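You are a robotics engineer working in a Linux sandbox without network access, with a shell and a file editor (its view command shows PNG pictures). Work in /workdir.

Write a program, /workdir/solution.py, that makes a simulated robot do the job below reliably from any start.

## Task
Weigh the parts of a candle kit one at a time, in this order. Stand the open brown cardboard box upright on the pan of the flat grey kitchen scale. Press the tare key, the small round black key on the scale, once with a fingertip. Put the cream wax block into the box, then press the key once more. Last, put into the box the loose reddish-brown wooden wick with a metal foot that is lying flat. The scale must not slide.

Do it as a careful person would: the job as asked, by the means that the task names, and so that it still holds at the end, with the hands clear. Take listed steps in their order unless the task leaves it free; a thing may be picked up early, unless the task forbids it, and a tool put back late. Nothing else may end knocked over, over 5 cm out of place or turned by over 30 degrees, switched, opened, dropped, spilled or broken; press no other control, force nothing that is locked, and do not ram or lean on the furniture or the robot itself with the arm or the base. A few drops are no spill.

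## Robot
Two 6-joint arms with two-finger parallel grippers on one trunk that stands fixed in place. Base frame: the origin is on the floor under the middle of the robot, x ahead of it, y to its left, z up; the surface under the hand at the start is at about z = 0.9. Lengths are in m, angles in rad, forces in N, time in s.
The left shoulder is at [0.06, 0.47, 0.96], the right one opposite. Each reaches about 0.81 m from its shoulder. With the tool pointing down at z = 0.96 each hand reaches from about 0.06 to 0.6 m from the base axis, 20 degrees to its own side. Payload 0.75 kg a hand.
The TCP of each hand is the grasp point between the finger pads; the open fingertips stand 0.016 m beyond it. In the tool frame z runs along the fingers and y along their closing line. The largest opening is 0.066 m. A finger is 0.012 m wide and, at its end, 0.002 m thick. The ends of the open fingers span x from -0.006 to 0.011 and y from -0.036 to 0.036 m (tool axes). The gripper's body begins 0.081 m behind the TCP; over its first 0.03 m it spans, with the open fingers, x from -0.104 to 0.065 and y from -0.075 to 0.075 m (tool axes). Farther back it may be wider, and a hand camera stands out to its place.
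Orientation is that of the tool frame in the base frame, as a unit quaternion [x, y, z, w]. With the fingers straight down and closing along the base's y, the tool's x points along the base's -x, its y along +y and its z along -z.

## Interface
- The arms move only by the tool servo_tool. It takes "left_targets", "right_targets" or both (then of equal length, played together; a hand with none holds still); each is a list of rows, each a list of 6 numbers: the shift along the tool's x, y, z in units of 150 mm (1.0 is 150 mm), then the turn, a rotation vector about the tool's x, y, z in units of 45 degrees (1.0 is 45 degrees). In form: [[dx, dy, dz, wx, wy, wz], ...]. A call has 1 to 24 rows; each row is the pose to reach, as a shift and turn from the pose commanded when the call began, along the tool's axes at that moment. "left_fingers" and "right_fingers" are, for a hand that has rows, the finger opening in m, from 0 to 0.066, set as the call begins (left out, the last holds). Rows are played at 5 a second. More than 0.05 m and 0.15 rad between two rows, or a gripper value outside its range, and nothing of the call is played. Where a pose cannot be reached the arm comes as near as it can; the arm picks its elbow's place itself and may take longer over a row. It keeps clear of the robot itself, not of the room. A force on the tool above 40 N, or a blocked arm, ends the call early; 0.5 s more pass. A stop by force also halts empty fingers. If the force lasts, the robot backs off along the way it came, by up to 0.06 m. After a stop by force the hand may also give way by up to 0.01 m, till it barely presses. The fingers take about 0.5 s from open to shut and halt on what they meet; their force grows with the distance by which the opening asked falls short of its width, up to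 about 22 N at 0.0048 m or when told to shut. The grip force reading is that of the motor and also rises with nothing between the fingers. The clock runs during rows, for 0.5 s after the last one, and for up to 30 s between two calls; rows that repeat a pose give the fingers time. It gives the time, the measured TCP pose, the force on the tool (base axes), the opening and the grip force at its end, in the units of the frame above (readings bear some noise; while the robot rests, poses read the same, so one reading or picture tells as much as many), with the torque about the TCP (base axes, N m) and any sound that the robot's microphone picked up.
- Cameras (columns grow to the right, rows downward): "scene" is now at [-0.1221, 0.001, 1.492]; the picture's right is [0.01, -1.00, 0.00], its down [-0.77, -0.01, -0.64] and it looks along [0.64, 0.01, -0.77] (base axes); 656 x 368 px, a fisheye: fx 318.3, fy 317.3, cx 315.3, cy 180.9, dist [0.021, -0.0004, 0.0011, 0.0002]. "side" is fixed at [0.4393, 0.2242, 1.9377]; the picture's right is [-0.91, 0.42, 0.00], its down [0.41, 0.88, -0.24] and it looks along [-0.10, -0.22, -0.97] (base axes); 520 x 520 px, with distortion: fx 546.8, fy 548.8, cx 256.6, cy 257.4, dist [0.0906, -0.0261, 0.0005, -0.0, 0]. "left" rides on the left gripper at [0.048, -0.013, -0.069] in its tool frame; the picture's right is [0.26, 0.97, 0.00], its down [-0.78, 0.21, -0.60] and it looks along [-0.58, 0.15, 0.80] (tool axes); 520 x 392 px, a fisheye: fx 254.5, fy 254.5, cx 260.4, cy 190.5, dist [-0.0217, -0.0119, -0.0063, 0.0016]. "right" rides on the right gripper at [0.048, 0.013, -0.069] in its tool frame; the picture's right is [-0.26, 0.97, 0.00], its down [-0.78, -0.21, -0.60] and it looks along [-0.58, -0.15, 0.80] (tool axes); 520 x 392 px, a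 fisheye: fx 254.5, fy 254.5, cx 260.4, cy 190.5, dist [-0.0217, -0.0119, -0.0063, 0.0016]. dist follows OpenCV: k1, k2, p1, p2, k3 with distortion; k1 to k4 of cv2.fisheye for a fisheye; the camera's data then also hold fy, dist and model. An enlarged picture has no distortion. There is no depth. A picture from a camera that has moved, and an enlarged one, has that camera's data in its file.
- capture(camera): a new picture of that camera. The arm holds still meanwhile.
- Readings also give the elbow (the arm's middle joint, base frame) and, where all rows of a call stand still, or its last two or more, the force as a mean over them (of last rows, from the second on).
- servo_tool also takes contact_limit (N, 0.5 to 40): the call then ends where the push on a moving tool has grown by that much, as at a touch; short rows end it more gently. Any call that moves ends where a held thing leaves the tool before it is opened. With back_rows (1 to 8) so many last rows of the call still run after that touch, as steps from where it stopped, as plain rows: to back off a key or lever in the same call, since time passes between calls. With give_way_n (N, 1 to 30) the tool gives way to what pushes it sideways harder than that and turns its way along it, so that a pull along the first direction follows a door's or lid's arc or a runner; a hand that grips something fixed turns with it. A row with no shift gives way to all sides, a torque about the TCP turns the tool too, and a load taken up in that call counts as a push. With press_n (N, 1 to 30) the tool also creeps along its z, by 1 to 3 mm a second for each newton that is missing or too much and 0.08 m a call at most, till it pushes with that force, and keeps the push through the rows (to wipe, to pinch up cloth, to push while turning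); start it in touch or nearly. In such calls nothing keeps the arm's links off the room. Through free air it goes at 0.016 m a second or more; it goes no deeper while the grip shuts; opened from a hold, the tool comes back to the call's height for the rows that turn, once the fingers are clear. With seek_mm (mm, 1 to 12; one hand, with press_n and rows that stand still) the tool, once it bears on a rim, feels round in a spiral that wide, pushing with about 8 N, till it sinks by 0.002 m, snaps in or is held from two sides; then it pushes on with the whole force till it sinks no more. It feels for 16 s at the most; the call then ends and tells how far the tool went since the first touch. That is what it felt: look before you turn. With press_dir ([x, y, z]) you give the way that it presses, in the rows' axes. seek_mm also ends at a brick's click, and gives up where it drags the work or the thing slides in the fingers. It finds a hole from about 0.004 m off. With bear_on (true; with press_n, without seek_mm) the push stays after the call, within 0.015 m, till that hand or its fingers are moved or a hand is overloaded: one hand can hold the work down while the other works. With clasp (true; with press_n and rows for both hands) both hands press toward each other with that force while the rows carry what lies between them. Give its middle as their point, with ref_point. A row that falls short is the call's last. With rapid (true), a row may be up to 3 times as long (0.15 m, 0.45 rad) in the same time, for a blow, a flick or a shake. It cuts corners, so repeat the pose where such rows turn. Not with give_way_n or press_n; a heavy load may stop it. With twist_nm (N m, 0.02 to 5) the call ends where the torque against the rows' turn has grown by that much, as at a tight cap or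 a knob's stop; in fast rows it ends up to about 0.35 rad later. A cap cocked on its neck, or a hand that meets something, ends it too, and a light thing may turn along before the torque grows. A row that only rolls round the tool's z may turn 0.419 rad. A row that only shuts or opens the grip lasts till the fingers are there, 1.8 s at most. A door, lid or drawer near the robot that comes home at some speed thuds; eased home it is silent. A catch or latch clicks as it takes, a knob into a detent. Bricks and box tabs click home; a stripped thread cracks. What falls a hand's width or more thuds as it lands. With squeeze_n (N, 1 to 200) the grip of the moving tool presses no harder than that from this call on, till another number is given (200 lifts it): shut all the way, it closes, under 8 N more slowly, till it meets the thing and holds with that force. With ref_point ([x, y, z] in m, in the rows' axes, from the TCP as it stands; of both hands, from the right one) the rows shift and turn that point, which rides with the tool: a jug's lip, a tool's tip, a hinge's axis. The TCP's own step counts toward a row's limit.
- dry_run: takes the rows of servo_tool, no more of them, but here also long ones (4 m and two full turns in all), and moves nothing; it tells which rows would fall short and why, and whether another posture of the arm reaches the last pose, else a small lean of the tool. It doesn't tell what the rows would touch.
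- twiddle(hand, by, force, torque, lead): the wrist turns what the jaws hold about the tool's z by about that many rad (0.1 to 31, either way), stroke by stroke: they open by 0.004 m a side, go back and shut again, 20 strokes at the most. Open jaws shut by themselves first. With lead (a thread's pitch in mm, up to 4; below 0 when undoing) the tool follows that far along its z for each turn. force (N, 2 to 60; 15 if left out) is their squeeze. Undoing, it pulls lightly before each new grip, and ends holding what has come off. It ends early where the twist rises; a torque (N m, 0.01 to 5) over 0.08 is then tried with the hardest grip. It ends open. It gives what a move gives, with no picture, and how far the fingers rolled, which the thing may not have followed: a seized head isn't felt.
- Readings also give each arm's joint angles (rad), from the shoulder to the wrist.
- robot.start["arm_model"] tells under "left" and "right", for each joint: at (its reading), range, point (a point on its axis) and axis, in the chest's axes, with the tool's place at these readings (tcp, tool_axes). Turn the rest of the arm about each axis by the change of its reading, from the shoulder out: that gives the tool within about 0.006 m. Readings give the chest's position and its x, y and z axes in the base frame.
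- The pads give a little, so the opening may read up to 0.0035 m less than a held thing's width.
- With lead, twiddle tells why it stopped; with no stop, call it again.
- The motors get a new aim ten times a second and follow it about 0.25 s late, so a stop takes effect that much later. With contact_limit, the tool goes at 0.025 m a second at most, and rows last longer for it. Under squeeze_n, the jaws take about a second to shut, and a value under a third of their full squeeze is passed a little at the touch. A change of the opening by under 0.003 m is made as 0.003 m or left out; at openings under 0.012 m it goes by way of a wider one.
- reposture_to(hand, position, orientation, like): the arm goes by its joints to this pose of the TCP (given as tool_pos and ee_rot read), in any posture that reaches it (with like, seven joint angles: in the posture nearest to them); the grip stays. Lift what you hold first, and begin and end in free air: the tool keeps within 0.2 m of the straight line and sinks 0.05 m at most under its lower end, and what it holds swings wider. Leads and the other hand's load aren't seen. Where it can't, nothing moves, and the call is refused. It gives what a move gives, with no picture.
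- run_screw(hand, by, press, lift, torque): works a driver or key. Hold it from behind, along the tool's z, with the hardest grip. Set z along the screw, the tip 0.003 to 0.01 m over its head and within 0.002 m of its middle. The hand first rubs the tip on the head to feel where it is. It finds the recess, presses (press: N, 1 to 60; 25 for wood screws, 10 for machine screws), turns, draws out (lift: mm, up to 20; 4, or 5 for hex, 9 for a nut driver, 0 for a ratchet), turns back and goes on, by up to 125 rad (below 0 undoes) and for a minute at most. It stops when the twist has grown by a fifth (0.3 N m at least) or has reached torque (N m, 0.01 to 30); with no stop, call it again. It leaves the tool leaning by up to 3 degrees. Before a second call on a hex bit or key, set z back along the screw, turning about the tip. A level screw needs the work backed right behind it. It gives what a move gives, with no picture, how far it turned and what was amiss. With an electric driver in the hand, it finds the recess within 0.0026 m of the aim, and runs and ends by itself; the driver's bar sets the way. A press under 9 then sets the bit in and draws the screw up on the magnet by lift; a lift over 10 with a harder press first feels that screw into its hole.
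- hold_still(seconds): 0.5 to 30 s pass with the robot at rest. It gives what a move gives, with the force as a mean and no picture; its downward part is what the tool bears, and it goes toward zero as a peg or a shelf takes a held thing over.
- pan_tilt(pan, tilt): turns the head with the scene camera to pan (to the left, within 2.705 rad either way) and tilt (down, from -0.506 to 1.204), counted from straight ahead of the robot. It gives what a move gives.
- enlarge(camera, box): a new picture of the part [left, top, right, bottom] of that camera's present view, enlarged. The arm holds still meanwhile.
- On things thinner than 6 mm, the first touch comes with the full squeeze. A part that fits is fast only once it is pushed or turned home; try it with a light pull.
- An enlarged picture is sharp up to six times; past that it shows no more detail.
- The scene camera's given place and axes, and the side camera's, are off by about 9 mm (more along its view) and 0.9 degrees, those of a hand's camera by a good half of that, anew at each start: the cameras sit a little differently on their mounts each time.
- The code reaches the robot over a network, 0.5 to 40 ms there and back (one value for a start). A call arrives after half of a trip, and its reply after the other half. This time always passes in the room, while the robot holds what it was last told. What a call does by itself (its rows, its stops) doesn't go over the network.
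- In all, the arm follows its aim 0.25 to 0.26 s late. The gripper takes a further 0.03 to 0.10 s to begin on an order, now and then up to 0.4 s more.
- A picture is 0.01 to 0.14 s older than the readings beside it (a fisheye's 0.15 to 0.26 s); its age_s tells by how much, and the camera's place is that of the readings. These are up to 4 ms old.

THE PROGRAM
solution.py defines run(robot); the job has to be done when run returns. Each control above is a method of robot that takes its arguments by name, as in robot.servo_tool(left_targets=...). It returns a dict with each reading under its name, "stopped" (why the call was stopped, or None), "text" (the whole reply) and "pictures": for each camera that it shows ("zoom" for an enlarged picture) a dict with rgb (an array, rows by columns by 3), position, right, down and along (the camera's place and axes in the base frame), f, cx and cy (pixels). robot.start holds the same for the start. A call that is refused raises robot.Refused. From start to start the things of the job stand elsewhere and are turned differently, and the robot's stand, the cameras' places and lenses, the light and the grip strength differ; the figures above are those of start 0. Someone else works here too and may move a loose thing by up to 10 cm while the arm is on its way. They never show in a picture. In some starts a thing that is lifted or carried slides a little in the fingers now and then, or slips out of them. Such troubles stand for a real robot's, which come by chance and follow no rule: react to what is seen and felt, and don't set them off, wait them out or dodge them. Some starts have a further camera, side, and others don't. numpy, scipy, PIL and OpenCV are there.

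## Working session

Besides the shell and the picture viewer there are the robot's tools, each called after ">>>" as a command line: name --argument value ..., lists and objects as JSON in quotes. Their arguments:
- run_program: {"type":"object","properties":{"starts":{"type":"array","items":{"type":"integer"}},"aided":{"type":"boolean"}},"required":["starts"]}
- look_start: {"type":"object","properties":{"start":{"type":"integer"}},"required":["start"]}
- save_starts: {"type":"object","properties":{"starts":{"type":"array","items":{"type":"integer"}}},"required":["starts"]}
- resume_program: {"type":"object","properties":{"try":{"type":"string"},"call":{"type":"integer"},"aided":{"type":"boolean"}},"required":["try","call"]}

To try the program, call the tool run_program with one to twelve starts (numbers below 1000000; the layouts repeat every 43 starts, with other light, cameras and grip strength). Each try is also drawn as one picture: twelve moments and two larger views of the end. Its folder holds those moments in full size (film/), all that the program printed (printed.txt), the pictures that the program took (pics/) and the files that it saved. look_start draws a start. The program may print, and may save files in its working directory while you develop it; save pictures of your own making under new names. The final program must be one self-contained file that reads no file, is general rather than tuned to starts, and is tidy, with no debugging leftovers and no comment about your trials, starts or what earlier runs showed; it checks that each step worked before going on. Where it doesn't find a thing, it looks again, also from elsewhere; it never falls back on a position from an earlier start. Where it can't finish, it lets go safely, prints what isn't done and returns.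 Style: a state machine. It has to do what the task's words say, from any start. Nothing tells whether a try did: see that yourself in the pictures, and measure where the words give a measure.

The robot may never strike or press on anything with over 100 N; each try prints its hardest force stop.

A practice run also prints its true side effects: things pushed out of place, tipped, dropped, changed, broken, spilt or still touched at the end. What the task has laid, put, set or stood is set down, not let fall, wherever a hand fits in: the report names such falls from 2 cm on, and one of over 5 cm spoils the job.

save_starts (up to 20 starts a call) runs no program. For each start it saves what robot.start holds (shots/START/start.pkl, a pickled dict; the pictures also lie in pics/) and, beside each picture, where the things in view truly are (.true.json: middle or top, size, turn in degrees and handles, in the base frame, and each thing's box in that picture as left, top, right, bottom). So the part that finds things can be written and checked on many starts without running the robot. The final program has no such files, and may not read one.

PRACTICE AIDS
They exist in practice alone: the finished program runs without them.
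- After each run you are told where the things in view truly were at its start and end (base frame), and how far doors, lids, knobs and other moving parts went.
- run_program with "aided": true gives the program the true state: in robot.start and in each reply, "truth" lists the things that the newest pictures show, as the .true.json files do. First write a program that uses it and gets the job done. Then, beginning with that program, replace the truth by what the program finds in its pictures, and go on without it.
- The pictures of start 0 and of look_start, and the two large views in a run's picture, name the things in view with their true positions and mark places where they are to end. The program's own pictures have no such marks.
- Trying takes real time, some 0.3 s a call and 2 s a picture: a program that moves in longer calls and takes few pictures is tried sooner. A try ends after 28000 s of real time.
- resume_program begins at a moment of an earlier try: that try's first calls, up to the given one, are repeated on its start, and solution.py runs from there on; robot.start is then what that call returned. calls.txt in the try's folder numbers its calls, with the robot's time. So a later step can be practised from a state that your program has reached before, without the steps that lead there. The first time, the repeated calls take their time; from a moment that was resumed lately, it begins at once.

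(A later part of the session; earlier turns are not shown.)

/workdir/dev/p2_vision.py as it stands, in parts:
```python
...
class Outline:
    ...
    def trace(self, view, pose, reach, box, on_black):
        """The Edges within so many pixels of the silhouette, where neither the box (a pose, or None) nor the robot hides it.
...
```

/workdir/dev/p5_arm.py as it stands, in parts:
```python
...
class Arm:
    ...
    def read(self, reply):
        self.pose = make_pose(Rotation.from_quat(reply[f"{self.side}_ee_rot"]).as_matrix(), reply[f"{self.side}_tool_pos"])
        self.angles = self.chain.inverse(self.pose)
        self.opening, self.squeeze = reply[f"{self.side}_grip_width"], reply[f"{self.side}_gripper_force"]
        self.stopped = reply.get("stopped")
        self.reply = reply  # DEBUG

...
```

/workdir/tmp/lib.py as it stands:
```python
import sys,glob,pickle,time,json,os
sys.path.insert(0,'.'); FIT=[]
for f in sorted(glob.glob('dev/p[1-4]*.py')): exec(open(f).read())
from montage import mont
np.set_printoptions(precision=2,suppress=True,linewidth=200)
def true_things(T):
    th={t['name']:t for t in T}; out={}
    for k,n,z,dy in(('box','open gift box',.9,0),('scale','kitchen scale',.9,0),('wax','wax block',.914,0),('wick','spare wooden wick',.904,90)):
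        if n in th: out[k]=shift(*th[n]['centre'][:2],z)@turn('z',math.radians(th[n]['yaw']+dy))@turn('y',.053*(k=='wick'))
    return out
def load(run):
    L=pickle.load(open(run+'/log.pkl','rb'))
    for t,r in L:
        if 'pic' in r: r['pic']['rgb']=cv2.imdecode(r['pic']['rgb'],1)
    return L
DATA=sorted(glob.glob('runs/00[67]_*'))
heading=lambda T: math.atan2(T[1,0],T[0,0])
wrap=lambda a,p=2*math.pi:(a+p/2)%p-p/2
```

>>> run_program --starts '[148,149,150,151,152,153,154,155,156,157,158,159]' --aided true

```text
start 148: the program ran to its end; ended at 314 s after 158 calls; force stops 0; side effects: none; picture: runs/029_start148/film.png
truly, at the start (base frame, m): open gift box middle [0.463, 0.149, 0.945], turned 119.0 degrees; kitchen scale pan top [0.458, -0.077, 0.918], turned -74.0 degrees; kitchen scale tare button middle [0.374, -0.159, 0.919], slid to -0.0 (shut 0.0, open 0.002); wax block middle [0.7, -0.22, 0.914], turned -8.0 degrees; spare wooden wick middle [0.494, -0.25, 0.904], turned -90.0 degrees; kitchen scale middle [0.441, -0.082, 0.909], turned -74.0 degrees
truly, at the end (base frame, m): open gift box middle [0.46, -0.076, 0.963], turned 106.0 degrees; kitchen scale pan top [0.458, -0.077, 0.918], turned -74.0 degrees; kitchen scale tare button middle [0.374, -0.159, 0.919], slid to -0.0 (shut 0.0, open 0.002); wax block middle [0.462, -0.074, 0.936], turned 16.0 degrees; spare wooden wick middle [0.462, -0.078, 0.95], turned 151.0 degrees; kitchen scale middle [0.441, -0.082, 0.909], turned -74.0 degrees
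truly, parts that move: kitchen scale tare button slides from 0 (shut) to 2 (open) mm: -0 at the start, -0 to 2 on the way, -0 at the end; wick drawer slides from 0 (shut) to 360 (open) mm: 0 at the start, 0 to 0 on the way, 0 at the end; wax tap turns from 0 (shut) to 90 (open) degrees: 0 at the start, 0 to 0 on the way, 0 at the end; melter heat dial turns from 0 (shut) to 180 (open) degrees: 0 at the start, 0 to 0 on the way, 0 at the end; melter switch turns from 0 (shut) to 50 (open) degrees: -0 at the start, -0 to -0 on the way, -0 at the end; ink pad lid turns from 0 (shut) to 180 (open) degrees: 180 at the start, 180 to 180 on the way, 180 at the end; mould drawer slides from 0 (shut) to 360 (open) mm: 0 at the start, 0 to 0 on the way, 0 at the end; small spray bottle trigger turns from 0 (shut) to 20 (open) degrees: -0 at the start, -0 to -0 on the way, -0 at the end
Done: stand the box on the pan
Done: tare the box
Done: put the wax into the box
Done: tare the wax
Done: put the wick into the box

start 149: the program ran to its end; ended at 311 s after 152 calls; force stops 0; side effects: none; picture: runs/029_start149/film.png
truly, at the start (base frame, m): open gift box middle [0.454, -0.041, 0.945], turned -34.0 degrees; kitchen scale pan top [0.628, -0.242, 0.918], turned -7.0 degrees; kitchen scale tare button middle [0.67, -0.352, 0.919], slid to -0.0 (shut 0.0, open 0.002); wax block middle [0.512, -0.523, 0.914], turned -97.0 degrees; spare wooden wick middle [0.494, -0.45, 0.904], turned -90.0 degrees; kitchen scale middle [0.626, -0.26, 0.909], turned -7.0 degrees
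truly, at the end (base frame, m): open gift box middle [0.632, -0.242, 0.963], turned -97.0 degrees; kitchen scale pan top [0.628, -0.242, 0.918], turned -7.0 degrees; kitchen scale tare button middle [0.67, -0.352, 0.919], slid to -0.0 (shut 0.0, open 0.002); wax block middle [0.64, -0.243, 0.936], turned -8.0 degrees; spare wooden wick middle [0.623, -0.245, 0.95], turned 129.0 degrees; kitchen scale middle [0.626, -0.26, 0.909], turned -7.0 degrees
truly, parts that move: kitchen scale tare button slides from 0 (shut) to 2 (open) mm: -0 at the start, -0 to 2 on the way, -0 at the end; wax tap turns from 0 (shut) to 90 (open) degrees: 0 at the start, 0 to 0 on the way, 0 at the end; melter heat dial turns from 0 (shut) to 180 (open) degrees: 0 at the start, 0 to 0 on the way, 0 at the end; wick drawer slides from 0 (shut) to 360 (open) mm: 0 at the start, 0 to 0 on the way, 0 at the end; melter switch turns from 0 (shut) to 50 (open) degrees: -0 at the start, -0 to -0 on the way, -0 at the end; ink pad lid turns from 0 (shut) to 180 (open) degrees: 180 at the start, 180 to 180 on the way, 180 at the end; fragrance pump slides from 0 (shut) to 13 (open) mm: -0 at the start, -0 to -0 on the way, -0 at the end; small spray bottle trigger turns from 0 (shut) to 20 (open) degrees: -0 at the start, -0 to -0 on the way, -0 at the end
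Done: stand the box on the pan
Done: tare the box
Done: put the wax into the box
Done: tare the wax
Done: put the wick into the box

start 150: the program ran to its end; ended at 387 s after 172 calls; force stops 0; side effects: none; picture: runs/029_start150/film.png
truly, at the start (base frame, m): open gift box middle [0.397, 0.158, 0.945], turned -163.0 degrees; kitchen scale pan top [0.424, -0.154, 0.918], turned 77.0 degrees; kitchen scale tare button middle [0.538, -0.124, 0.919], slid to -0.0 (shut 0.0, open 0.002); wax block middle [0.656, -0.235, 0.914], turned 163.0 degrees; spare wooden wick middle [0.444, -0.3, 0.904], turned -90.0 degrees; kitchen scale middle [0.442, -0.158, 0.909], turned 77.0 degrees
truly, at the end (base frame, m): open gift box middle [0.42, -0.156, 0.963], turned 168.0 degrees; kitchen scale pan top [0.424, -0.154, 0.918], turned 77.0 degrees; kitchen scale tare button middle [0.538, -0.123, 0.919], slid to -0.0 (shut 0.0, open 0.002); wax block middle [0.429, -0.159, 0.936], turned 164.0 degrees; spare wooden wick middle [0.417, -0.146, 0.951], turned 37.0 degrees; kitchen scale middle [0.442, -0.158, 0.909], turned 77.0 degrees; ink pad middle [0.549, -0.445, 0.907], turned -90.0 degrees; thank-you card middle [0.555, -0.575, 0.9], turned -96.0 degrees
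truly, parts that move: kitchen scale tare button slides from 0 (shut) to 2 (open) mm: -0 at the start, -0 to 2 on the way, -0 at the end; wax tap turns from 0 (shut) to 90 (open) degrees: 0 at the start, 0 to 0 on the way, 0 at the end; wick drawer slides from 0 (shut) to 360 (open) mm: 0 at the start, 0 to 0 on the way, 0 at the end; melter switch turns from 0 (shut) to 50 (open) degrees: -0 at the start, -0 to -0 on the way, -0 at the end; melter heat dial turns from 0 (shut) to 180 (open) degrees: 0 at the start, 0 to 0 on the way, 0 at the end; ink pad lid turns from 0 (shut) to 180 (open) degrees: 180 at the start, 180 to 180 on the way, 180 at the end; small spray bottle trigger turns from 0 (shut) to 20 (open) degrees: -0 at the start, -0 to -0 on the way, -0 at the end; fragrance pump slides from 0 (shut) to 13 (open) mm: -0 at the start, -0 to -0 on the way, -0 at the end
Done: stand the box on the pan
Done: tare the box
Done: put the wax into the box
Done: tare the wax
Done: put the wick into the box

start 151: the program ran to its end; ended at 339 s after 156 calls; force stops 0; side effects: none; picture: runs/029_start151/film.png
truly, at the start (base frame, m): open gift box middle [0.425, 0.245, 0.945], turned -42.0 degrees; kitchen scale pan top [0.53, -0.05, 0.918], turned -113.0 degrees; kitchen scale tare button middle [0.412, -0.061, 0.919], slid to -0.0 (shut 0.0, open 0.002); wax block middle [0.586, -0.234, 0.914], turned 81.0 degrees; spare wooden wick middle [0.444, -0.2, 0.904], turned -90.0 degrees; kitchen scale middle [0.513, -0.043, 0.909], turned -113.0 degrees; wick drawer middle [0.453, 0.12, 0.775], slid to 0.0 (shut 0.0, open 0.36)
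truly, at the end (base frame, m): open gift box middle [0.529, -0.047, 0.963], turned -23.0 degrees; kitchen scale pan top [0.53, -0.05, 0.918], turned -113.0 degrees; kitchen scale tare button middle [0.412, -0.061, 0.919], slid to -0.0 (shut 0.0, open 0.002); wax block middle [0.535, -0.034, 0.936], turned 67.0 degrees; spare wooden wick middle [0.528, -0.048, 0.959], turned 157.0 degrees; kitchen scale middle [0.513, -0.043, 0.909], turned -113.0 degrees; thank-you card middle [0.555, -0.475, 0.9], turned -96.0 degrees; ink pad middle [0.549, -0.345, 0.907], turned -90.0 degrees
truly, parts that move: kitchen scale tare button slides from 0 (shut) to 2 (open) mm: -0 at the start, -0 to 2 on the way, -0 at the end; wick drawer slides from 0 (shut) to 360 (open) mm: 0 at the start, 0 to 0 on the way, 0 at the end; wax tap turns from 0 (shut) to 90 (open) degrees: 0 at the start, 0 to 0 on the way, 0 at the end; melter switch turns from 0 (shut) to 50 (open) degrees: -0 at the start, -0 to -0 on the way, -0 at the end; melter heat dial turns from 0 (shut) to 180 (open) degrees: 0 at the start, 0 to 0 on the way, 0 at the end; fragrance pump slides from 0 (shut) to 13 (open) mm: -0 at the start, -0 to -0 on the way, -0 at the end; ink pad lid turns from 0 (shut) to 180 (open) degrees: 180 at the start, 180 to 180 on the way, 180 at the end; mould drawer slides from 0 (shut) to 360 (open) mm: 0 at the start, 0 to 0 on the way, 0 at the end
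Done: stand the box on the pan
Done: tare the box
Done: put the wax into the box
Done: tare the wax
Done: put the wick into the box

start 152: the program ran to its end; ended at 638 s after 275 calls; force stops 6, the hardest at 40 N; side effects: none; picture: runs/029_start152/film.png
truly, at the start (base frame, m): open gift box middle [0.407, 0.209, 0.945], turned 77.0 degrees; kitchen scale pan top [0.622, 0.062, 0.918], turned 107.0 degrees; kitchen scale tare button middle [0.705, 0.145, 0.919], slid to -0.0 (shut 0.0, open 0.002); wax block middle [0.659, -0.178, 0.914], turned 95.0 degrees; spare wooden wick middle [0.494, -0.15, 0.904], turned -90.0 degrees; kitchen scale middle [0.639, 0.067, 0.909], turned 107.0 degrees; thank-you card middle [0.605, -0.425, 0.9], turned -96.0 degrees; ink pad middle [0.599, -0.295, 0.907], turned -90.0 degrees; mould drawer middle [0.503, -0.41, 0.775], slid to 0.0 (shut 0.0, open 0.36); wick drawer middle [0.503, 0.17, 0.775], slid to 0.0 (shut 0.0, open 0.36)
truly, at the end (base frame, m): open gift box middle [0.624, 0.061, 0.963], turned 17.0 degrees; kitchen scale pan top [0.622, 0.062, 0.918], turned 107.0 degrees; kitchen scale tare button middle [0.705, 0.145, 0.919], slid to -0.0 (shut 0.0, open 0.002); wax block middle [0.645, 0.051, 0.936], turned 119.0 degrees; spare wooden wick middle [0.615, 0.069, 0.951], turned 64.0 degrees; kitchen scale middle [0.639, 0.067, 0.909], turned 107.0 degrees
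truly, parts that move: kitchen scale tare button slides from 0 (shut) to 2 (open) mm: -0 at the start, -0 to 2 on the way, -0 at the end; mould drawer slides from 0 (shut) to 360 (open) mm: 0 at the start, 0 to 0 on the way, 0 at the end; wick drawer slides from 0 (shut) to 360 (open) mm: 0 at the start, 0 to 0 on the way, 0 at the end; wax tap turns from 0 (shut) to 90 (open) degrees: 0 at the start, 0 to 0 on the way, 0 at the end; melter heat dial turns from 0 (shut) to 180 (open) degrees: 0 at the start, 0 to 0 on the way, 0 at the end; ink pad lid turns from 0 (shut) to 180 (open) degrees: 180 at the start, 180 to 180 on the way, 180 at the end; fragrance pump slides from 0 (shut) to 13 (open) mm: -0 at the start, -0 to -0 on the way, -0 at the end; melter switch turns from 0 (shut) to 50 (open) degrees: -0 at the start, -0 to -0 on the way, -0 at the end
Done: stand the box on the pan
Done: tare the box
Setback in CARRY: the right arm was stopped (stopped in row 6 (right hand): the held thing left the tool; the commanded pose is now the measured one)
Setback in CARRY: the wax is not in the hand
Done: put the wax into the box
Done: tare the wax
Done: put the wick into the box

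start 153: the program ran to its end; ended at 366 s after 165 calls; force stops 0; side effects: none; picture: runs/029_start153/film.png
truly, at the start (base frame, m): open gift box middle [0.417, 0.231, 0.945], turned -36.0 degrees; kitchen scale pan top [0.508, 0.02, 0.918], turned -90.0 degrees; kitchen scale tare button middle [0.404, -0.035, 0.919], slid to -0.0 (shut 0.0, open 0.002); wax block middle [0.587, -0.148, 0.914], turned 148.0 degrees; spare wooden wick middle [0.444, -0.15, 0.904], turned -90.0 degrees; kitchen scale middle [0.49, 0.02, 0.909], turned -90.0 degrees; wax tap middle [0.67, 0.357, 1.118], turned to 0.0 degrees (shut 0.0, open 90.0); ink pad middle [0.549, -0.295, 0.907], turned -90.0 degrees; wick drawer middle [0.453, 0.17, 0.775], slid to 0.0 (shut 0.0, open 0.36)
truly, at the end (base frame, m): open gift box middle [0.509, 0.02, 0.963], turned -90.0 degrees; kitchen scale pan top [0.508, 0.02, 0.918], turned -90.0 degrees; kitchen scale tare button middle [0.404, -0.035, 0.919], slid to -0.0 (shut 0.0, open 0.002); wax block middle [0.522, 0.036, 0.936], turned -98.0 degrees; spare wooden wick middle [0.508, 0.026, 0.956], turned 101.0 degrees; kitchen scale middle [0.49, 0.02, 0.909], turned -90.0 degrees; thank-you card middle [0.555, -0.425, 0.9], turned -96.0 degrees
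truly, parts that move: kitchen scale tare button slides from 0 (shut) to 2 (open) mm: -0 at the start, -0 to 2 on the way, -0 at the end; wax tap turns from 0 (shut) to 90 (open) degrees: 0 at the start, 0 to 0 on the way, 0 at the end; wick drawer slides from 0 (shut) to 360 (open) mm: 0 at the start, 0 to 0 on the way, 0 at the end; melter heat dial turns from 0 (shut) to 180 (open) degrees: 0 at the start, 0 to 0 on the way, 0 at the end; melter switch turns from 0 (shut) to 50 (open) degrees: -0 at the start, -0 to -0 on the way, -0 at the end; ink pad lid turns from 0 (shut) to 180 (open) degrees: 180 at the start, 180 to 180 on the way, 180 at the end; mould drawer slides from 0 (shut) to 360 (open) mm: 0 at the start, 0 to 0 on the way, 0 at the end; small spray bottle trigger turns from 0 (shut) to 20 (open) degrees: -0 at the start, -0 to -0 on the way, -0 at the end
Done: stand the box on the pan
Done: tare the box
Done: put the wax into the box
Done: tare the wax
Done: put the wick into the box

start 154: the program ran to its end; ended at 332 s after 153 calls; force stops 0; side effects: none; picture: runs/029_start154/film.png
truly, at the start (base frame, m): open gift box middle [0.485, 0.238, 0.945], turned 122.0 degrees; kitchen scale pan top [0.474, 0.015, 0.918], turned -82.0 degrees; kitchen scale tare button middle [0.378, -0.053, 0.919], slid to -0.0 (shut 0.0, open 0.002); wax block middle [0.503, -0.209, 0.914], turned -156.0 degrees; spare wooden wick middle [0.494, -0.15, 0.904], turned -90.0 degrees; kitchen scale middle [0.456, 0.013, 0.909], turned -82.0 degrees; thank-you card middle [0.605, -0.425, 0.9], turned -96.0 degrees; ink pad middle [0.599, -0.295, 0.907], turned -90.0 degrees; mould drawer middle [0.503, -0.41, 0.775], slid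 to 0.0 (shut 0.0, open 0.36); wick drawer middle [0.503, 0.17, 0.775], slid to 0.0 (shut 0.0, open 0.36)
truly, at the end (base frame, m): open gift box middle [0.474, 0.017, 0.963], turned 98.0 degrees; kitchen scale pan top [0.474, 0.015, 0.918], turned -82.0 degrees; kitchen scale tare button middle [0.378, -0.053, 0.919], slid to -0.0 (shut 0.0, open 0.002); wax block middle [0.486, 0.023, 0.936], turned -170.0 degrees; spare wooden wick middle [0.469, 0.004, 0.952], turned 138.0 degrees; kitchen scale middle [0.456, 0.013, 0.909], turned -82.0 degrees
truly, parts that move: kitchen scale tare button slides from 0 (shut) to 2 (open) mm: -0 at the start, -0 to 2 on the way, -0 at the end; mould drawer slides from 0 (shut) to 360 (open) mm: 0 at the start, 0 to 0 on the way, 0 at the end; wick drawer slides from 0 (shut) to 360 (open) mm: 0 at the start, 0 to 0 on the way, 0 at the end; wax tap turns from 0 (shut) to 90 (open) degrees: 0 at the start, 0 to 0 on the way, 0 at the end; melter heat dial turns from 0 (shut) to 180 (open) degrees: 0 at the start, 0 to 0 on the way, 0 at the end; melter switch turns from 0 (shut) to 50 (open) degrees: -0 at the start, -0 to -0 on the way, -0 at the end; ink pad lid turns from 0 (shut) to 180 (open) degrees: 180 at the start, 180 to 180 on the way, 180 at the end; small candle wick turns from -85 (shut) to 68 (open) degrees: 0 at the start, 0 to 0 on the way, 0 at the end
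Done: stand the box on the pan
Done: tare the box
Done: put the wax into the box
Done: tare the wax
Done: put the wick into the box

start 155: the program ran to its end; ended at 201 s after 75 calls; force stops 0; side effects: none; picture: runs/029_start155/film.png
truly, at the start (base frame, m): open gift box middle [0.375, 0.122, 0.945], turned -73.0 degrees; kitchen scale pan top [0.566, -0.083, 0.918], turned -83.0 degrees; kitchen scale tare button middle [0.469, -0.15, 0.919], slid to -0.0 (shut 0.0, open 0.002); wax block middle [0.649, -0.267, 0.914], turned -61.0 degrees; spare wooden wick middle [0.494, -0.25, 0.904], turned -90.0 degrees; kitchen scale middle [0.548, -0.085, 0.909], turned -83.0 degrees
truly, at the end (base frame, m): open gift box middle [0.568, -0.082, 0.963], turned -84.0 degrees; kitchen scale pan top [0.566, -0.083, 0.918], turned -83.0 degrees; kitchen scale tare button middle [0.469, -0.15, 0.919], slid to -0.0 (shut 0.0, open 0.002); wax block middle [0.715, -0.225, 0.914], turned -66.0 degrees; spare wooden wick middle [0.494, -0.25, 0.904], turned -90.0 degrees; kitchen scale middle [0.548, -0.085, 0.909], turned -83.0 degrees
truly, parts that move: kitchen scale tare button slides from 0 (shut) to 2 (open) mm: -0 at the start, -0 to 2 on the way, -0 at the end; wick drawer slides from 0 (shut) to 360 (open) mm: 0 at the start, 0 to 0 on the way, 0 at the end; wax tap turns from 0 (shut) to 90 (open) degrees: 0 at the start, 0 to 0 on the way, 0 at the end; melter heat dial turns from 0 (shut) to 180 (open) degrees: 0 at the start, 0 to 0 on the way, 0 at the end; melter switch turns from 0 (shut) to 50 (open) degrees: -0 at the start, -0 to -0 on the way, -0 at the end; ink pad lid turns from 0 (shut) to 180 (open)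 degrees: 180 at the start, 180 to 180 on the way, 180 at the end; small spray bottle trigger turns from 0 (shut) to 20 (open) degrees: -0 at the start, -0 to -0 on the way, -0 at the end; fragrance pump slides from 0 (shut) to 13 (open) mm: -0 at the start, -0 to -0 on the way, -0 at the end
Done: stand the box on the pan
Done: tare the box
Setback in APPROACH: there is no safe way to put the wax into the box
Setback in APPROACH: there is no safe way to put the wax into the box
Setback in APPROACH: there is no safe way to put the wax into the box
Setback in APPROACH: there is no safe way to put the wax into the box
Setback in APPROACH: there is no safe way to put the wax into the box
Setback in APPROACH: there is no safe way to put the wax into the box
Setback in APPROACH: there is no safe way to put the wax into the box
Not done: put the wax into the box
Not done: tare the wax
Not done: put the wick into the box

start 156: the program ran to its end; ended at 387 s after 173 calls; force stops 0; side effects: none; picture: runs/029_start156/film.png
truly, at the start (base frame, m): open gift box middle [0.44, 0.223, 0.945], turned -173.0 degrees; kitchen scale pan top [0.383, -0.016, 0.918], turned 87.0 degrees; kitchen scale tare button middle [0.49, 0.033, 0.919], slid to -0.0 (shut 0.0, open 0.002); wax block middle [0.596, -0.19, 0.914], turned -66.0 degrees; spare wooden wick middle [0.444, -0.2, 0.904], turned -90.0 degrees; kitchen scale middle [0.401, -0.017, 0.909], turned 87.0 degrees; thank-you card middle [0.555, -0.475, 0.9], turned -96.0 degrees; ink pad middle [0.549, -0.345, 0.907], turned -90.0 degrees; wax tap middle [0.67, 0.308, 1.118], turned to 0.0 degrees (shut 0.0, open 90.0); mould drawer middle [0.453, -0.46, 0.775], slid to 0.0 (shut 0.0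, open 0.36); ink pad lid middle [0.622, -0.345, 0.903], turned to 180.0 degrees (shut 0.0, open 180.0); wick drawer middle [0.453, 0.12, 0.775], slid to 0.0 (shut 0.0, open 0.36); small flat lid mould middle [0.623, -0.63, 0.905], turned -90.0 degrees
truly, at the end (base frame, m): open gift box middle [0.381, -0.018, 0.963], turned 177.0 degrees; kitchen scale pan top [0.383, -0.016, 0.918], turned 87.0 degrees; kitchen scale tare button middle [0.49, 0.033, 0.919], slid to -0.0 (shut 0.0, open 0.002); wax block middle [0.379, -0.017, 0.936], turned -86.0 degrees; spare wooden wick middle [0.387, -0.025, 0.95], turned -137.0 degrees; kitchen scale middle [0.401, -0.017, 0.909], turned 87.0 degrees; thank-you card middle [0.555, -0.475, 0.9], turned -96.0 degrees
truly, parts that move: kitchen scale tare button slides from 0 (shut) to 2 (open) mm: -0 at the start, -0 to 2 on the way, -0 at the end; wax tap turns from 0 (shut) to 90 (open) degrees: 0 at the start, 0 to 0 on the way, 0 at the end; mould drawer slides from 0 (shut) to 360 (open) mm: 0 at the start, 0 to 0 on the way, 0 at the end; ink pad lid turns from 0 (shut) to 180 (open) degrees: 180 at the start, 180 to 180 on the way, 180 at the end; wick drawer slides from 0 (shut) to 360 (open) mm: 0 at the start, 0 to 0 on the way, 0 at the end; melter heat dial turns from 0 (shut) to 180 (open) degrees: 0 at the start, 0 to 0 on the way, 0 at the end; melter switch turns from 0 (shut) to 50 (open) degrees: -0 at the start, -0 to -0 on the way, -0 at the end; fragrance pump slides from 0 (shut) to 13 (open) mm: -0 at the start, -0 to -0 on the way, -0 at the end
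Done: stand the box on the pan
Done: tare the box
Done: put the wax into the box
Done: tare the wax
Done: put the wick into the box

start 157: the program ran to its end; ended at 317 s after 155 calls; force stops 0; side effects: none; picture: runs/029_start157/film.png
truly, at the start (base frame, m): open gift box middle [0.404, 0.279, 0.945], turned -94.0 degrees; kitchen scale pan top [0.431, -0.017, 0.918], turned -93.0 degrees; kitchen scale tare button middle [0.324, -0.066, 0.919], slid to -0.0 (shut 0.0, open 0.002); wax block middle [0.458, -0.285, 0.914], turned 153.0 degrees; spare wooden wick middle [0.444, -0.2, 0.904], turned -90.0 degrees; kitchen scale middle [0.413, -0.016, 0.909], turned -93.0 degrees; thank-you card middle [0.555, -0.475, 0.9], turned -96.0 degrees; ink pad middle [0.549, -0.345, 0.907], turned -90.0 degrees; mould drawer middle [0.453, -0.46, 0.775], slid to 0.0 (shut 0.0, open 0.36); ink pad lid middle [0.622, -0.345, 0.903], turned to 180.0 degrees (shut 0.0, open 180.0); small flat lid mould middle [0.623, -0.63, 0.905], turned -90.0 degrees; wick drawer middle [0.453, 0.12, 0.775], slid to 0.0 (shut 0.0, open 0.36)
truly, at the end (base frame, m): open gift box middle [0.434, -0.016, 0.963], turned -94.0 degrees; kitchen scale pan top [0.431, -0.017, 0.918], turned -93.0 degrees; kitchen scale tare button middle [0.324, -0.066, 0.919], slid to -0.0 (shut 0.0, open 0.002); wax block middle [0.434, -0.014, 0.936], turned -94.0 degrees; spare wooden wick middle [0.429, -0.02, 0.95], turned 130.0 degrees; kitchen scale middle [0.413, -0.016, 0.909], turned -93.0 degrees; thank-you card middle [0.555, -0.475, 0.9], turned -96.0 degrees; ink pad middle [0.549, -0.345, 0.907], turned -90.0 degrees
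truly, parts that move: kitchen scale tare button slides from 0 (shut) to 2 (open) mm: -0 at the start, -0 to 2 on the way, -0 at the end; mould drawer slides from 0 (shut) to 360 (open) mm: 0 at the start, 0 to 0 on the way, 0 at the end; ink pad lid turns from 0 (shut) to 180 (open) degrees: 180 at the start, 180 to 180 on the way, 180 at the end; wick drawer slides from 0 (shut) to 360 (open) mm: 0 at the start, 0 to 0 on the way, 0 at the end; wax tap turns from 0 (shut) to 90 (open) degrees: 0 at the start, 0 to 0 on the way, 0 at the end; melter switch turns from 0 (shut) to 50 (open) degrees: -0 at the start, -0 to -0 on the way, -0 at the end; melter heat dial turns from 0 (shut) to 180 (open) degrees: 0 at the start, 0 to 0 on the way, 0 at the end; fourth pin of the small stand slides from -10 (shut) to 15 (open) mm: 0 at the start, 0 to 0 on the way, 0 at the end
Done: stand the box on the pan
Done: tare the box
Done: put the wax into the box
Done: tare the wax
Done: put the wick into the box

start 158: the program ran to its end; ended at 339 s after 155 calls; force stops 0; side effects: none; picture: runs/029_start158/film.png
truly, at the start (base frame, m): open gift box middle [0.366, 0.192, 0.945], turned -21.0 degrees; kitchen scale pan top [0.48, -0.028, 0.918], turned -86.0 degrees; kitchen scale tare button middle [0.38, -0.091, 0.919], slid to -0.0 (shut 0.0, open 0.002); wax block middle [0.678, -0.247, 0.914], turned 97.0 degrees; spare wooden wick middle [0.494, -0.2, 0.904], turned -90.0 degrees; kitchen scale middle [0.462, -0.029, 0.909], turned -86.0 degrees
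truly, at the end (base frame, m): open gift box middle [0.482, -0.026, 0.963], turned -86.0 degrees; kitchen scale pan top [0.48, -0.028, 0.918], turned -86.0 degrees; kitchen scale tare button middle [0.38, -0.091, 0.919], slid to -0.0 (shut 0.0, open 0.002); wax block middle [0.486, -0.023, 0.936], turned 11.0 degrees; spare wooden wick middle [0.474, -0.036, 0.951], turned 139.0 degrees; kitchen scale middle [0.462, -0.029, 0.909], turned -86.0 degrees
truly, parts that move: kitchen scale tare button slides from 0 (shut) to 2 (open) mm: -0 at the start, -0 to 2 on the way, -0 at the end; wick drawer slides from 0 (shut) to 360 (open) mm: 0 at the start, 0 to 0 on the way, 0 at the end; wax tap turns from 0 (shut) to 90 (open) degrees: 0 at the start, 0 to 0 on the way, 0 at the end; melter heat dial turns from 0 (shut) to 180 (open) degrees: 0 at the start, 0 to 0 on the way, 0 at the end; ink pad lid turns from 0 (shut) to 180 (open) degrees: 180 at the start, 180 to 180 on the way, 180 at the end; mould drawer slides from 0 (shut) to 360 (open) mm: 0 at the start, 0 to 0 on the way, 0 at the end; small candle wick turns from -85 (shut) to 68 (open) degrees: 0 at the start, 0 to 0 on the way, 0 at the end; small spray bottle trigger turns from 0 (shut) to 20 (open) degrees: -0 at the start, -0 to -0 on the way, -0 at the end
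Done: stand the box on the pan
Done: tare the box
Done: put the wax into the box
Done: tare the wax
Done: put the wick into the box

start 159: the program ran to its end; ended at 372 s after 162 calls; force stops 3, the hardest at 40 N; side effects: none; picture: runs/029_start159/film.png
truly, at the start (base frame, m): open gift box middle [0.428, 0.166, 0.945], turned -108.0 degrees; kitchen scale pan top [0.57, -0.06, 0.918], turned -89.0 degrees; kitchen scale tare button middle [0.467, -0.117, 0.919], slid to -0.0 (shut 0.0, open 0.002); wax block middle [0.612, -0.198, 0.914], turned 158.0 degrees; spare wooden wick middle [0.444, -0.2, 0.904], turned -90.0 degrees; kitchen scale middle [0.552, -0.06, 0.909], turned -89.0 degrees; wax tap middle [0.67, 0.307, 1.118], turned to 0.0 degrees (shut 0.0, open 90.0); ink pad middle [0.549, -0.345, 0.907], turned -90.0 degrees; wax drip tray middle [0.63, 0.33, 0.906], turned -90.0 degrees
truly, at the end (base frame, m): open gift box middle [0.571, -0.059, 0.963], turned -89.0 degrees; kitchen scale pan top [0.57, -0.06, 0.918], turned -89.0 degrees; kitchen scale tare button middle [0.467, -0.117, 0.919], slid to -0.0 (shut 0.0, open 0.002); wax block middle [0.583, -0.054, 0.936], turned -177.0 degrees; spare wooden wick middle [0.572, -0.082, 0.949], turned -56.0 degrees; kitchen scale middle [0.552, -0.06, 0.909], turned -89.0 degrees; thank-you card middle [0.555, -0.475, 0.9], turned -96.0 degrees; ink pad middle [0.549, -0.345, 0.907], turned -90.0 degrees
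truly, parts that move: kitchen scale tare button slides from 0 (shut) to 2 (open) mm: -0 at the start, -0 to 2 on the way, -0 at the end; wax tap turns from 0 (shut) to 90 (open) degrees: 0 at the start, 0 to 0 on the way, 0 at the end; wick drawer slides from 0 (shut) to 360 (open) mm: 0 at the start, 0 to 0 on the way, 0 at the end; melter heat dial turns from 0 (shut) to 180 (open) degrees: 0 at the start, 0 to 0 on the way, 0 at the end; melter switch turns from 0 (shut) to 50 (open) degrees: -0 at the start, -0 to -0 on the way, -0 at the end; ink pad lid turns from 0 (shut) to 180 (open) degrees: 180 at the start, 180 to 180 on the way, 180 at the end; fragrance pump slides from 0 (shut) to 13 (open) mm: -0 at the start, -0 to -0 on the way, -0 at the end; small spray bottle trigger turns from 0 (shut) to 20 (open) degrees: -0 at the start, -0 to -0 on the way, -0 at the end
Done: stand the box on the pan
Done: tare the box
Done: put the wax into the box
Done: tare the wax
Done: put the wick into the box
```

```bash
cd /workdir
grep -n "MOVED.*wax\|direct\|plan " runs/029_start155/trace.txt | cut -c1-200 | tail -12; python3 tmp/sm.py runs/029_start{152,159} | cut -c1-900; cat tmp/mv_test.py
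```

```text
127:  direct right cost 99.3 take tilt 52 put tilt 39 fall 16 0.073 0.024 0.018 -0.852 0.35 0.35 -0.048 -0.009 -0.004 0.005 1.317 0.042 -0.384 -0.129 onward 4.1
128:  plan right cost 95.5 take tilt 53 put tilt 54 RELAY 0.003 0.024 0.018 -0.89 0.35 0.35 -0.001 0.464 -0.357 0. 0.296 0.001 0. 0.
134:  direct right cost 100.4 take tilt 53 put tilt 39 fall 16 0.883 0.024 0.018 -0.874 0.35 0.35 -0.028 -0.009 -0.004 0.005 1.317 0.069 -0.394 -0.134 onward 4.1
135:  plan right cost 96.8 take tilt 54 put tilt 54 RELAY 0.009 0.024 0.018 -0.893 0.35 0.35 -0.002 0.464 -0.357 0. 0.297 0.001 0. 0.
141:  direct right cost 101.9 take tilt 52 put tilt 39 fall 16 0. 0.024 0.018 -0.865 0.35 0.35 -0.038 -0.009 -0.004 0.005 1.317 0.054 -0.389 -0.149 onward 4.1
142:  plan right cost 98.1 take tilt 54 put tilt 54 RELAY 0.1 0.024 0.018 -0.894 0.35 0.35 0. 0.464 -0.357 0. 0.3 0.001 0. -0.
148:  direct right cost 103.1 take tilt 53 put tilt 38 fall 16 0.312 0.024 0.018 -0.888 0.35 0.35 -0.02 -0.008 -0.005 0. 1.313 0.089 -0.401 -0.126 onward 4.1
149:  plan right cost 99.4 take tilt 54 put tilt 54 RELAY 0.77 0.024 0.018 -0.895 0.35 0.35 -0. 0.464 -0.357 0. 0.297 0.001 -0. -0.
155:  direct right cost 104.4 take tilt 53 put tilt 38 fall 16 0.094 0.024 0.018 -0.887 0.35 0.35 -0.219 -0.009 -0.005 0.004 1.315 0.087 -0.4 -0.131 onward 4.1
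156:  plan right cost 100.7 take tilt 54 put tilt 54 RELAY 0.647 0.024 0.018 -0.895 0.35 0.35 0. 0.464 -0.358 0. 0.304 0.001 0. 0.
162:  direct right cost 105.9 take tilt 53 put tilt 39 fall 16 0. 0.024 0.018 -0.885 0.35 0.35 0.273 -0.009 -0.004 0.003 1.328 0.083 -0.398 -0.139 onward 4.1
163:  plan right cost 102.0 take tilt 54 put tilt 54 RELAY 0.852 0.024 0.018 -0.896 0.35 0.35 -0. 0.464 -0.358 0. 0.306 0.001 -0. 0.
029_start152 AP.box:l1.5/45/46 CA.box:l0.3/46 AI.key:l4.3/61 dl=N click dl=N ds=N AP.wax:r13.9/48/47 RELAY stop stop CA.wax:r3.8/47 stop stop stop stop [L139 92 stopped in row 6 (right hand): the held thing left the tool; the commanded pose is now the measured one []] [L140 CARRY wax: the right arm was stopped (stopped in row 6 (right h] MOVED@L144 CARRY wax ink pad [1. 0. 0.] tilt 0 MOVED@L145 CARRY wax ink pad lid [ 1. -2. 0.] tilt None unseen@L147 [L148 CARRY wax: the wax is not in the hand ] AP.wax:r7.3/17/17 RELAY CA.wax:r3.0/18 AP.wax:l13.2/5/50 f23 CA.wax:l10.8/49 f24 ds=N AI.key:l3.7/60 dl=N click dl=N ds=N AP.wick:r0.5/3/3 RELAY CA.wick:r0.5/2 AP.wick:l3.5/22/62 f16 CA.wick:l2.8/61 f16 ds=N
   miss xy90 1 z90 4 zmax 10 pan ['8.3 6.6'] nofit {'box': 1, 'wax': 3, 'wick': 1}
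029_start159 AP.box:r2.8/51/51 stop stop stop CA.box:r0.1/51 AI.key:r0.0/5 dr=F click dr=T AP.wax:r6.9/19/40 f16 CA.wax:r3.6/38 f16 ds=F AI.key:r0.0/5 dr=F click dr=T AP.wick:r3.7/20/55 f16 CA.wick:r0.8/51 f8 MOVED@L235 SET_DOWN wick box [-1. 0. 0.] tilt 0 ds=F
   miss xy90 2 z90 4 zmax 8 pan ['8.4 4.3'] nofit {'box': 1, 'wick': 1}
import sys
a=sys.argv; __name__='x'; exec(open('tmp/plan_test.py').read())
what=a[1]
for s in map(int,a[2:]):
    M,C,arms=setup(s,what); rng=np.random.default_rng(s); T0=M.pose(what); sh=SHAPES[what][0]; out=[]
    while len(out)<4:
        d,b=rng.uniform(.05,.1),rng.uniform(0,2*math.pi); T=moved(T0,[d*math.cos(b),d*math.sin(b),0])@turn('z',rng.uniform(-.12,.12))
        P=Planner(M,C,arms['left'])
        if clearance(T,sh.points,P.others(what))<0.005: continue
        M.place(what,Thing(sh,T),np.ones(6))
        def build(pl,p): return pl.take(what,T,p)[0],{}
        r=min((Plan(Planner(M,C,x),build,Planner.GRIPS[what]) for x in arms.values() if norm(T[:3,3]-x.chain.shoulder)<.85),key=lambda p:p.cost)
        out.append(f"{r.cost:.0f}"+(f"@{T[0,3]:.3f},{T[1,3]:.3f},{math.degrees(heading(T)):.0f}" if r.cost>18 else ""))
    print(s,' '.join(out),flush=True)
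```

View /workdir/runs/029_start155/film.png

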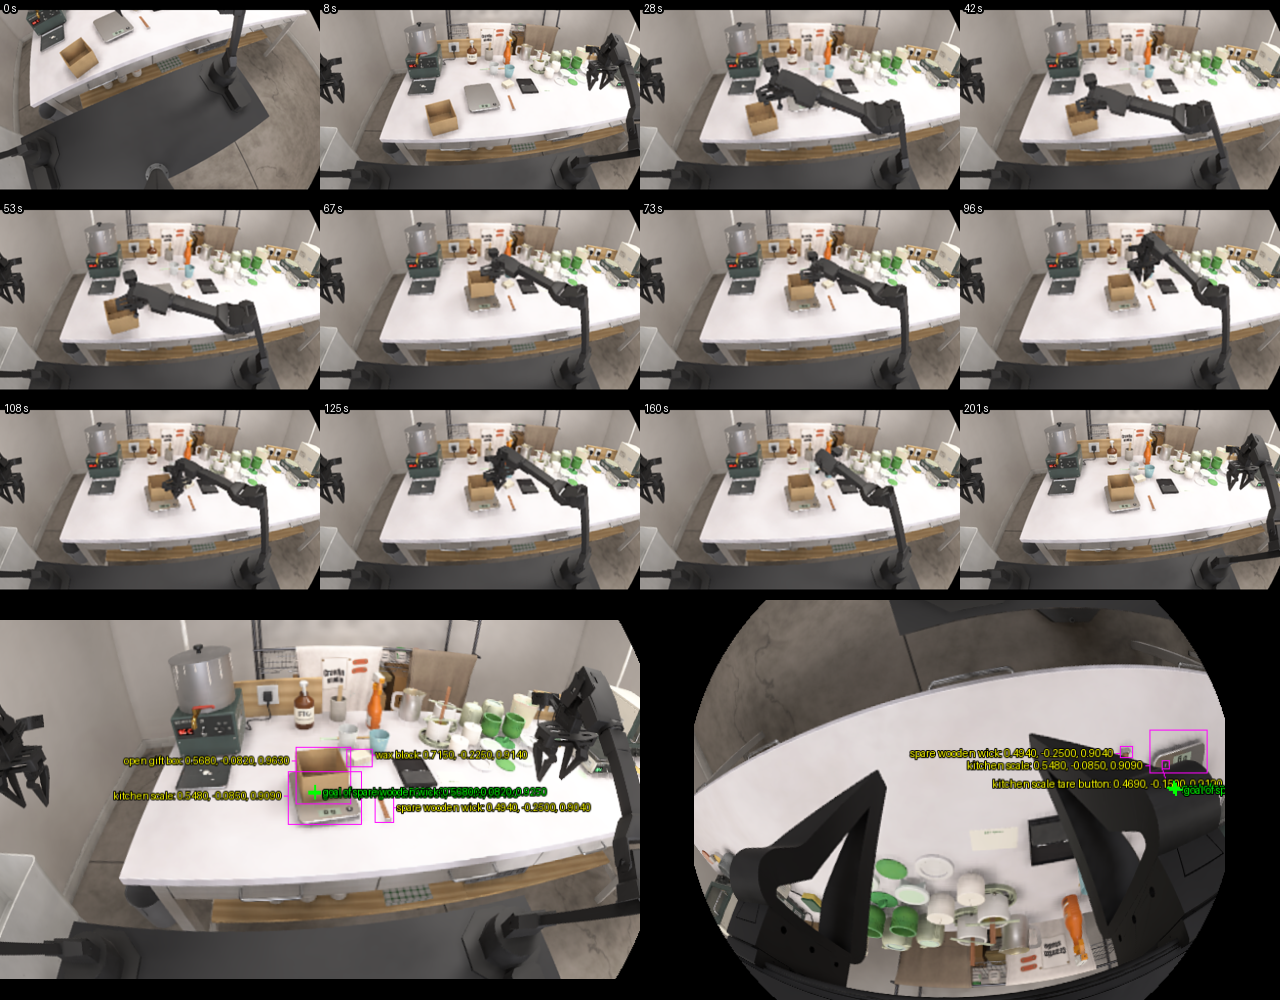

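```bash
cd /workdir && cat > tmp/moves.py <<'E'
import glob,re,numpy as np
n=0
for run in sorted(glob.glob('runs/0*_start*')):
    k=int(run[5:8])
    if k<16 or k in (21,22,23,24,26,27): continue
    try: L=open(run+'/trace.txt').read().split('\n')
    except: continue
    n+=1; state=''
    for l in L:
        if l.startswith('=='): state=l[3:]
        m=re.match(r'  MOVED \d+ (.*?) \[(.*)\] tilt',l)
        if m and state.split()[0] in('APPROACH','GRASP','AIM_AT_KEY','PRESS_KEY'):
            v=np.array([float(x) for x in m[2].split()])
            if np.hypot(*v[:2])>15 and abs(v[2])<3: print(run[5:],state,m[1],v[:2],end=' | ')
print(n)
E
python3 tmp/moves.py; echo; cat tmp/plan_test.py; cat dev/x_drag.py; grep -n -i "drag\|pull" tmp/dev_with_drag/p*.py | cut -c1-170
```

```text
017_start126 AIM_AT_KEY key open gift box [31. 19.] | 019_start91 GRASP box open gift box [ 57. -12.] | 020_start105 GRASP box open gift box [45. 48.] | 020_start99 GRASP wax wax block [37. 83.] | 025_start118 GRASP wax wax block [39. 43.] | 025_start119 GRASP wax wax block [68.  8.] | 025_start124 GRASP box open gift box [ 90. -13.] | 028_start139 GRASP box open gift box [-51.  27.] | 028_start142 GRASP box open gift box [-77.   5.] | 028_start145 GRASP box open gift box [-77.  -2.] | 028_start146 GRASP wax wax block [ 54. -25.] | 028_start175 APPROACH wax open gift box [-30.   1.] | 029_start150 GRASP wax wax block [34. 83.] | 029_start153 GRASP box open gift box [26. 85.] | 029_start155 GRASP wax wax block [66. 42.] | 029_start156 GRASP wax wax block [71. 30.] | 65

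exec(open('tmp/lib.py').read())
class A:
    def __init__(s,st,side):
        s.side=side; s.chain=Kinematics(st,side); s.body=body_points(-1 if side=='left' else 1); s.angles=np.zeros(6); s.opening=.066; s.shunned=[]
        p=st['pictures'][side]; s.camera=inv(make_pose(Rotation.from_quat(st[side+'_ee_rot']).as_matrix(),st[side+'_tool_pos']))@make_pose(np.column_stack([p['right'],p['down'],p['along']]),p['position'])
class Free(Clutter):
    def __init__(s): s.heights=np.zeros(s.SHAPE); s.room=np.ones(s.SHAPE); s.room[:20]=0; s.room[45:]=0
def truth(s):
    T=[]
    for f in glob.glob(f'shots/{s}/pics/*.true.json'): T+=json.load(open(f))['things']
    return true_things(T)
def tilt(T): return math.degrees(math.acos(-T[2,2]))
def setup(s,what):
    st=pickle.load(open(f'shots/{s}/start.pkl','rb')); th=truth(s); arms={h:A(st,h) for h in('left','right')}; M=Map(arms); C=Free()
    put=lambda n,T: M.place(n,Thing(SHAPES[n][0],T),np.ones(6))
    for n in th: put(n,th[n])
    goal=Planner(M,C,arms['left']).box_goal()
    if what!='box': put('box',goal)
    if what=='wick': put('wax',goal@shift(z=.0165))
    return M,C,arms
def desc(p,M,what):
    o=f'{p.arm.side[0]} {p.cost:5.1f}'
    if hasattr(p,'take'): o+=f' take t{tilt(p.take.pose):3.0f} b{math.degrees(p.parameters[4]):3.0f} k{math.degrees(p.parameters[5]):3.0f} a{p.parameters[1]*1000:3.0f} d{p.parameters[2]*1000:3.0f}'
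    o+=f' put t{tilt(p.put.pose):3.0f}'
    if hasattr(p,'fall'):
        c=clearance(p.put.along(0,.2,.45),finger_points(M.shapes[what].width+.005),[Thing(PIT,M.pose('box'))]).min(); cb=clearance(p.put.along(0,.2,.45),p.arm.body,[M.things()['box']]).min()
        o+=f' sl{math.degrees(p.parameters[11]):3.0f} bk{math.degrees(p.parameters[12]):3.0f} fall{p.fall*1000:3.0f} c{c*1000:3.0f} cb{cb*1000:3.0f}'
    return o
def best(M,C,arms,make):
    plans=sorted((make(Planner(M,C,a)) for a in arms.values()),key=lambda p:p.cost)
    return min([p.improved(Planner(M,C,p.arm)) for p in plans if p.cost<1.5*plans[0].cost+1],key=lambda p:p.cost)
if __name__=='__main__':
  what=sys.argv[1]
  for s in map(int,sys.argv[2:]):
    M,C,arms=setup(s,what); t=time.time()
    if what=='key':
        p=best(M,C,arms,Planner.plan_press); print(s,f'{p.arm.side[0]} {p.cost:5.1f} t{tilt(p.contact):3.0f}'); continue
    p=best(M,C,arms,lambda P:P.plan_move(what)); o=f'{s:2d} '+desc(p,M,what)
    if p.cost>HARD:
        q=best(M,C,arms,lambda P:P.plan_onward(what)); r=best(M,C,arms,lambda P:P.plan_move(what,q))
        o+=f'\n      onward {desc(q,M,what)} | relay {desc(r,M,what)} at {r.rest[:2,3]}'
    print(o+f' {time.time()-t:.0f}s',flush=True)


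def _drag(self):
    name, arm = self.name, self.arm
    if not self.hover(name):
        return State.APPROACH
    self.enter(self.refine().press, 0)
    c, pull = self.plan.contact, self.plan.pull
    def show(tag):
        trace("  x", tag, (self.map.tool(arm.side) - c)[:3, 3] * 1000, arm.reply[arm.side + "_wrist_force"])
    self.glide(c, relax=False); show("contact")
    path = self.map.angles_for(arm.side, moved(c, np.arange(0, 0.0201, 0.004)[:, None] * [0, 0, -1]))
    for step in np.diff(path, axis=0):
        arm.play(np.tile(arm.aim + step, (3, 1))); show("down")
    self.eyes.capture(arm.side)
    path = self.map.angles_for(arm.side, moved(c, np.linspace(0, 0.6, 7)[:, None] * pull))
    for step in np.diff(path, axis=0):
        arm.play(arm.aim + step * np.array([.33, .67, 1, 1, 1])[:, None]); show("pull")
        self.eyes.capture(arm.side)
    self.glide(moved(self.map.tool(arm.side), [0, 0, 0.05]))
    self.eyes.capture(arm.side)
    return State.END
Job.drag = _drag
tmp/dev_with_drag/p4_planner.py:318:    def plan_drag(self, name):
tmp/dev_with_drag/p4_planner.py:323:            pull = p[5, ..., None] * slant(p[6], 0 * p[6] + math.pi / 2)
tmp/dev_with_drag/p4_planner.py:324:            tools, places = (np.stack([moved(start, share * pull) for share in (0.3, 0.65, 1)]) for start in (contact, pose))
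tmp/dev_with_drag/p4_planner.py:329:            return cost, dict(press=stroke, contact=contact, pull=pull, rest=places[-1])
tmp/dev_with_drag/p4_planner.py:347:    def raised(self, pose, rise, pull=0.0):
tmp/dev_with_drag/p4_planner.py:348:        """The joint angles for a pose that is lifted, and drawn in by pull or as far as the reach demands."""
tmp/dev_with_drag/p4_planner.py:350:        poses = moved(pose, [0, 0, rise] + np.arange(pull, 0.3, 0.005)[:, None] * inward)
tmp/dev_with_drag/p4_planner.py:358:        detours = [[angles] + [self.raised(self.map.tool(side, angles), rise, pull)
tmp/dev_with_drag/p4_planner.py:359:                               for rise in (0.03, 0.07, 0.12) for pull in (0.0, 0.08)] for angles in (self.arm.angles, goal)]
tmp/dev_with_drag/p7_job.py:10:    DRAG = auto()
tmp/dev_with_drag/p7_job.py:106:        if plan.cost > RISKY and name != "box" and self.visits[State.DRAG, len(self.steps)] < 3:
tmp/dev_with_drag/p7_job.py:107:            drag = self.best(lambda planner: planner.plan_drag(name))
tmp/dev_with_drag/p7_job.py:108:            trace("  else", describe(plan), "drag", round(drag.cost, 1))  # DEBUG
tmp/dev_with_drag/p7_job.py:109:            plan = drag if drag.cost + 3 < plan.cost else plan
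tmp/dev_with_drag/p7_job.py:264:        if hasattr(self.plan, "pull"):
tmp/dev_with_drag/p7_job.py:265:            return State.DRAG
tmp/dev_with_drag/p7_job.py:273:    def drag(self):
tmp/dev_with_drag/p7_job.py:279:        way = moved(self.plan.contact, np.linspace(0, 1, 10)[:, None] * self.plan.pull - [0, 0, 0.01])
tmp/dev_with_drag/p7_job.py:281:        self.stroke = Stroke(moved(self.stroke.pose, self.plan.pull), self.stroke.out)
```

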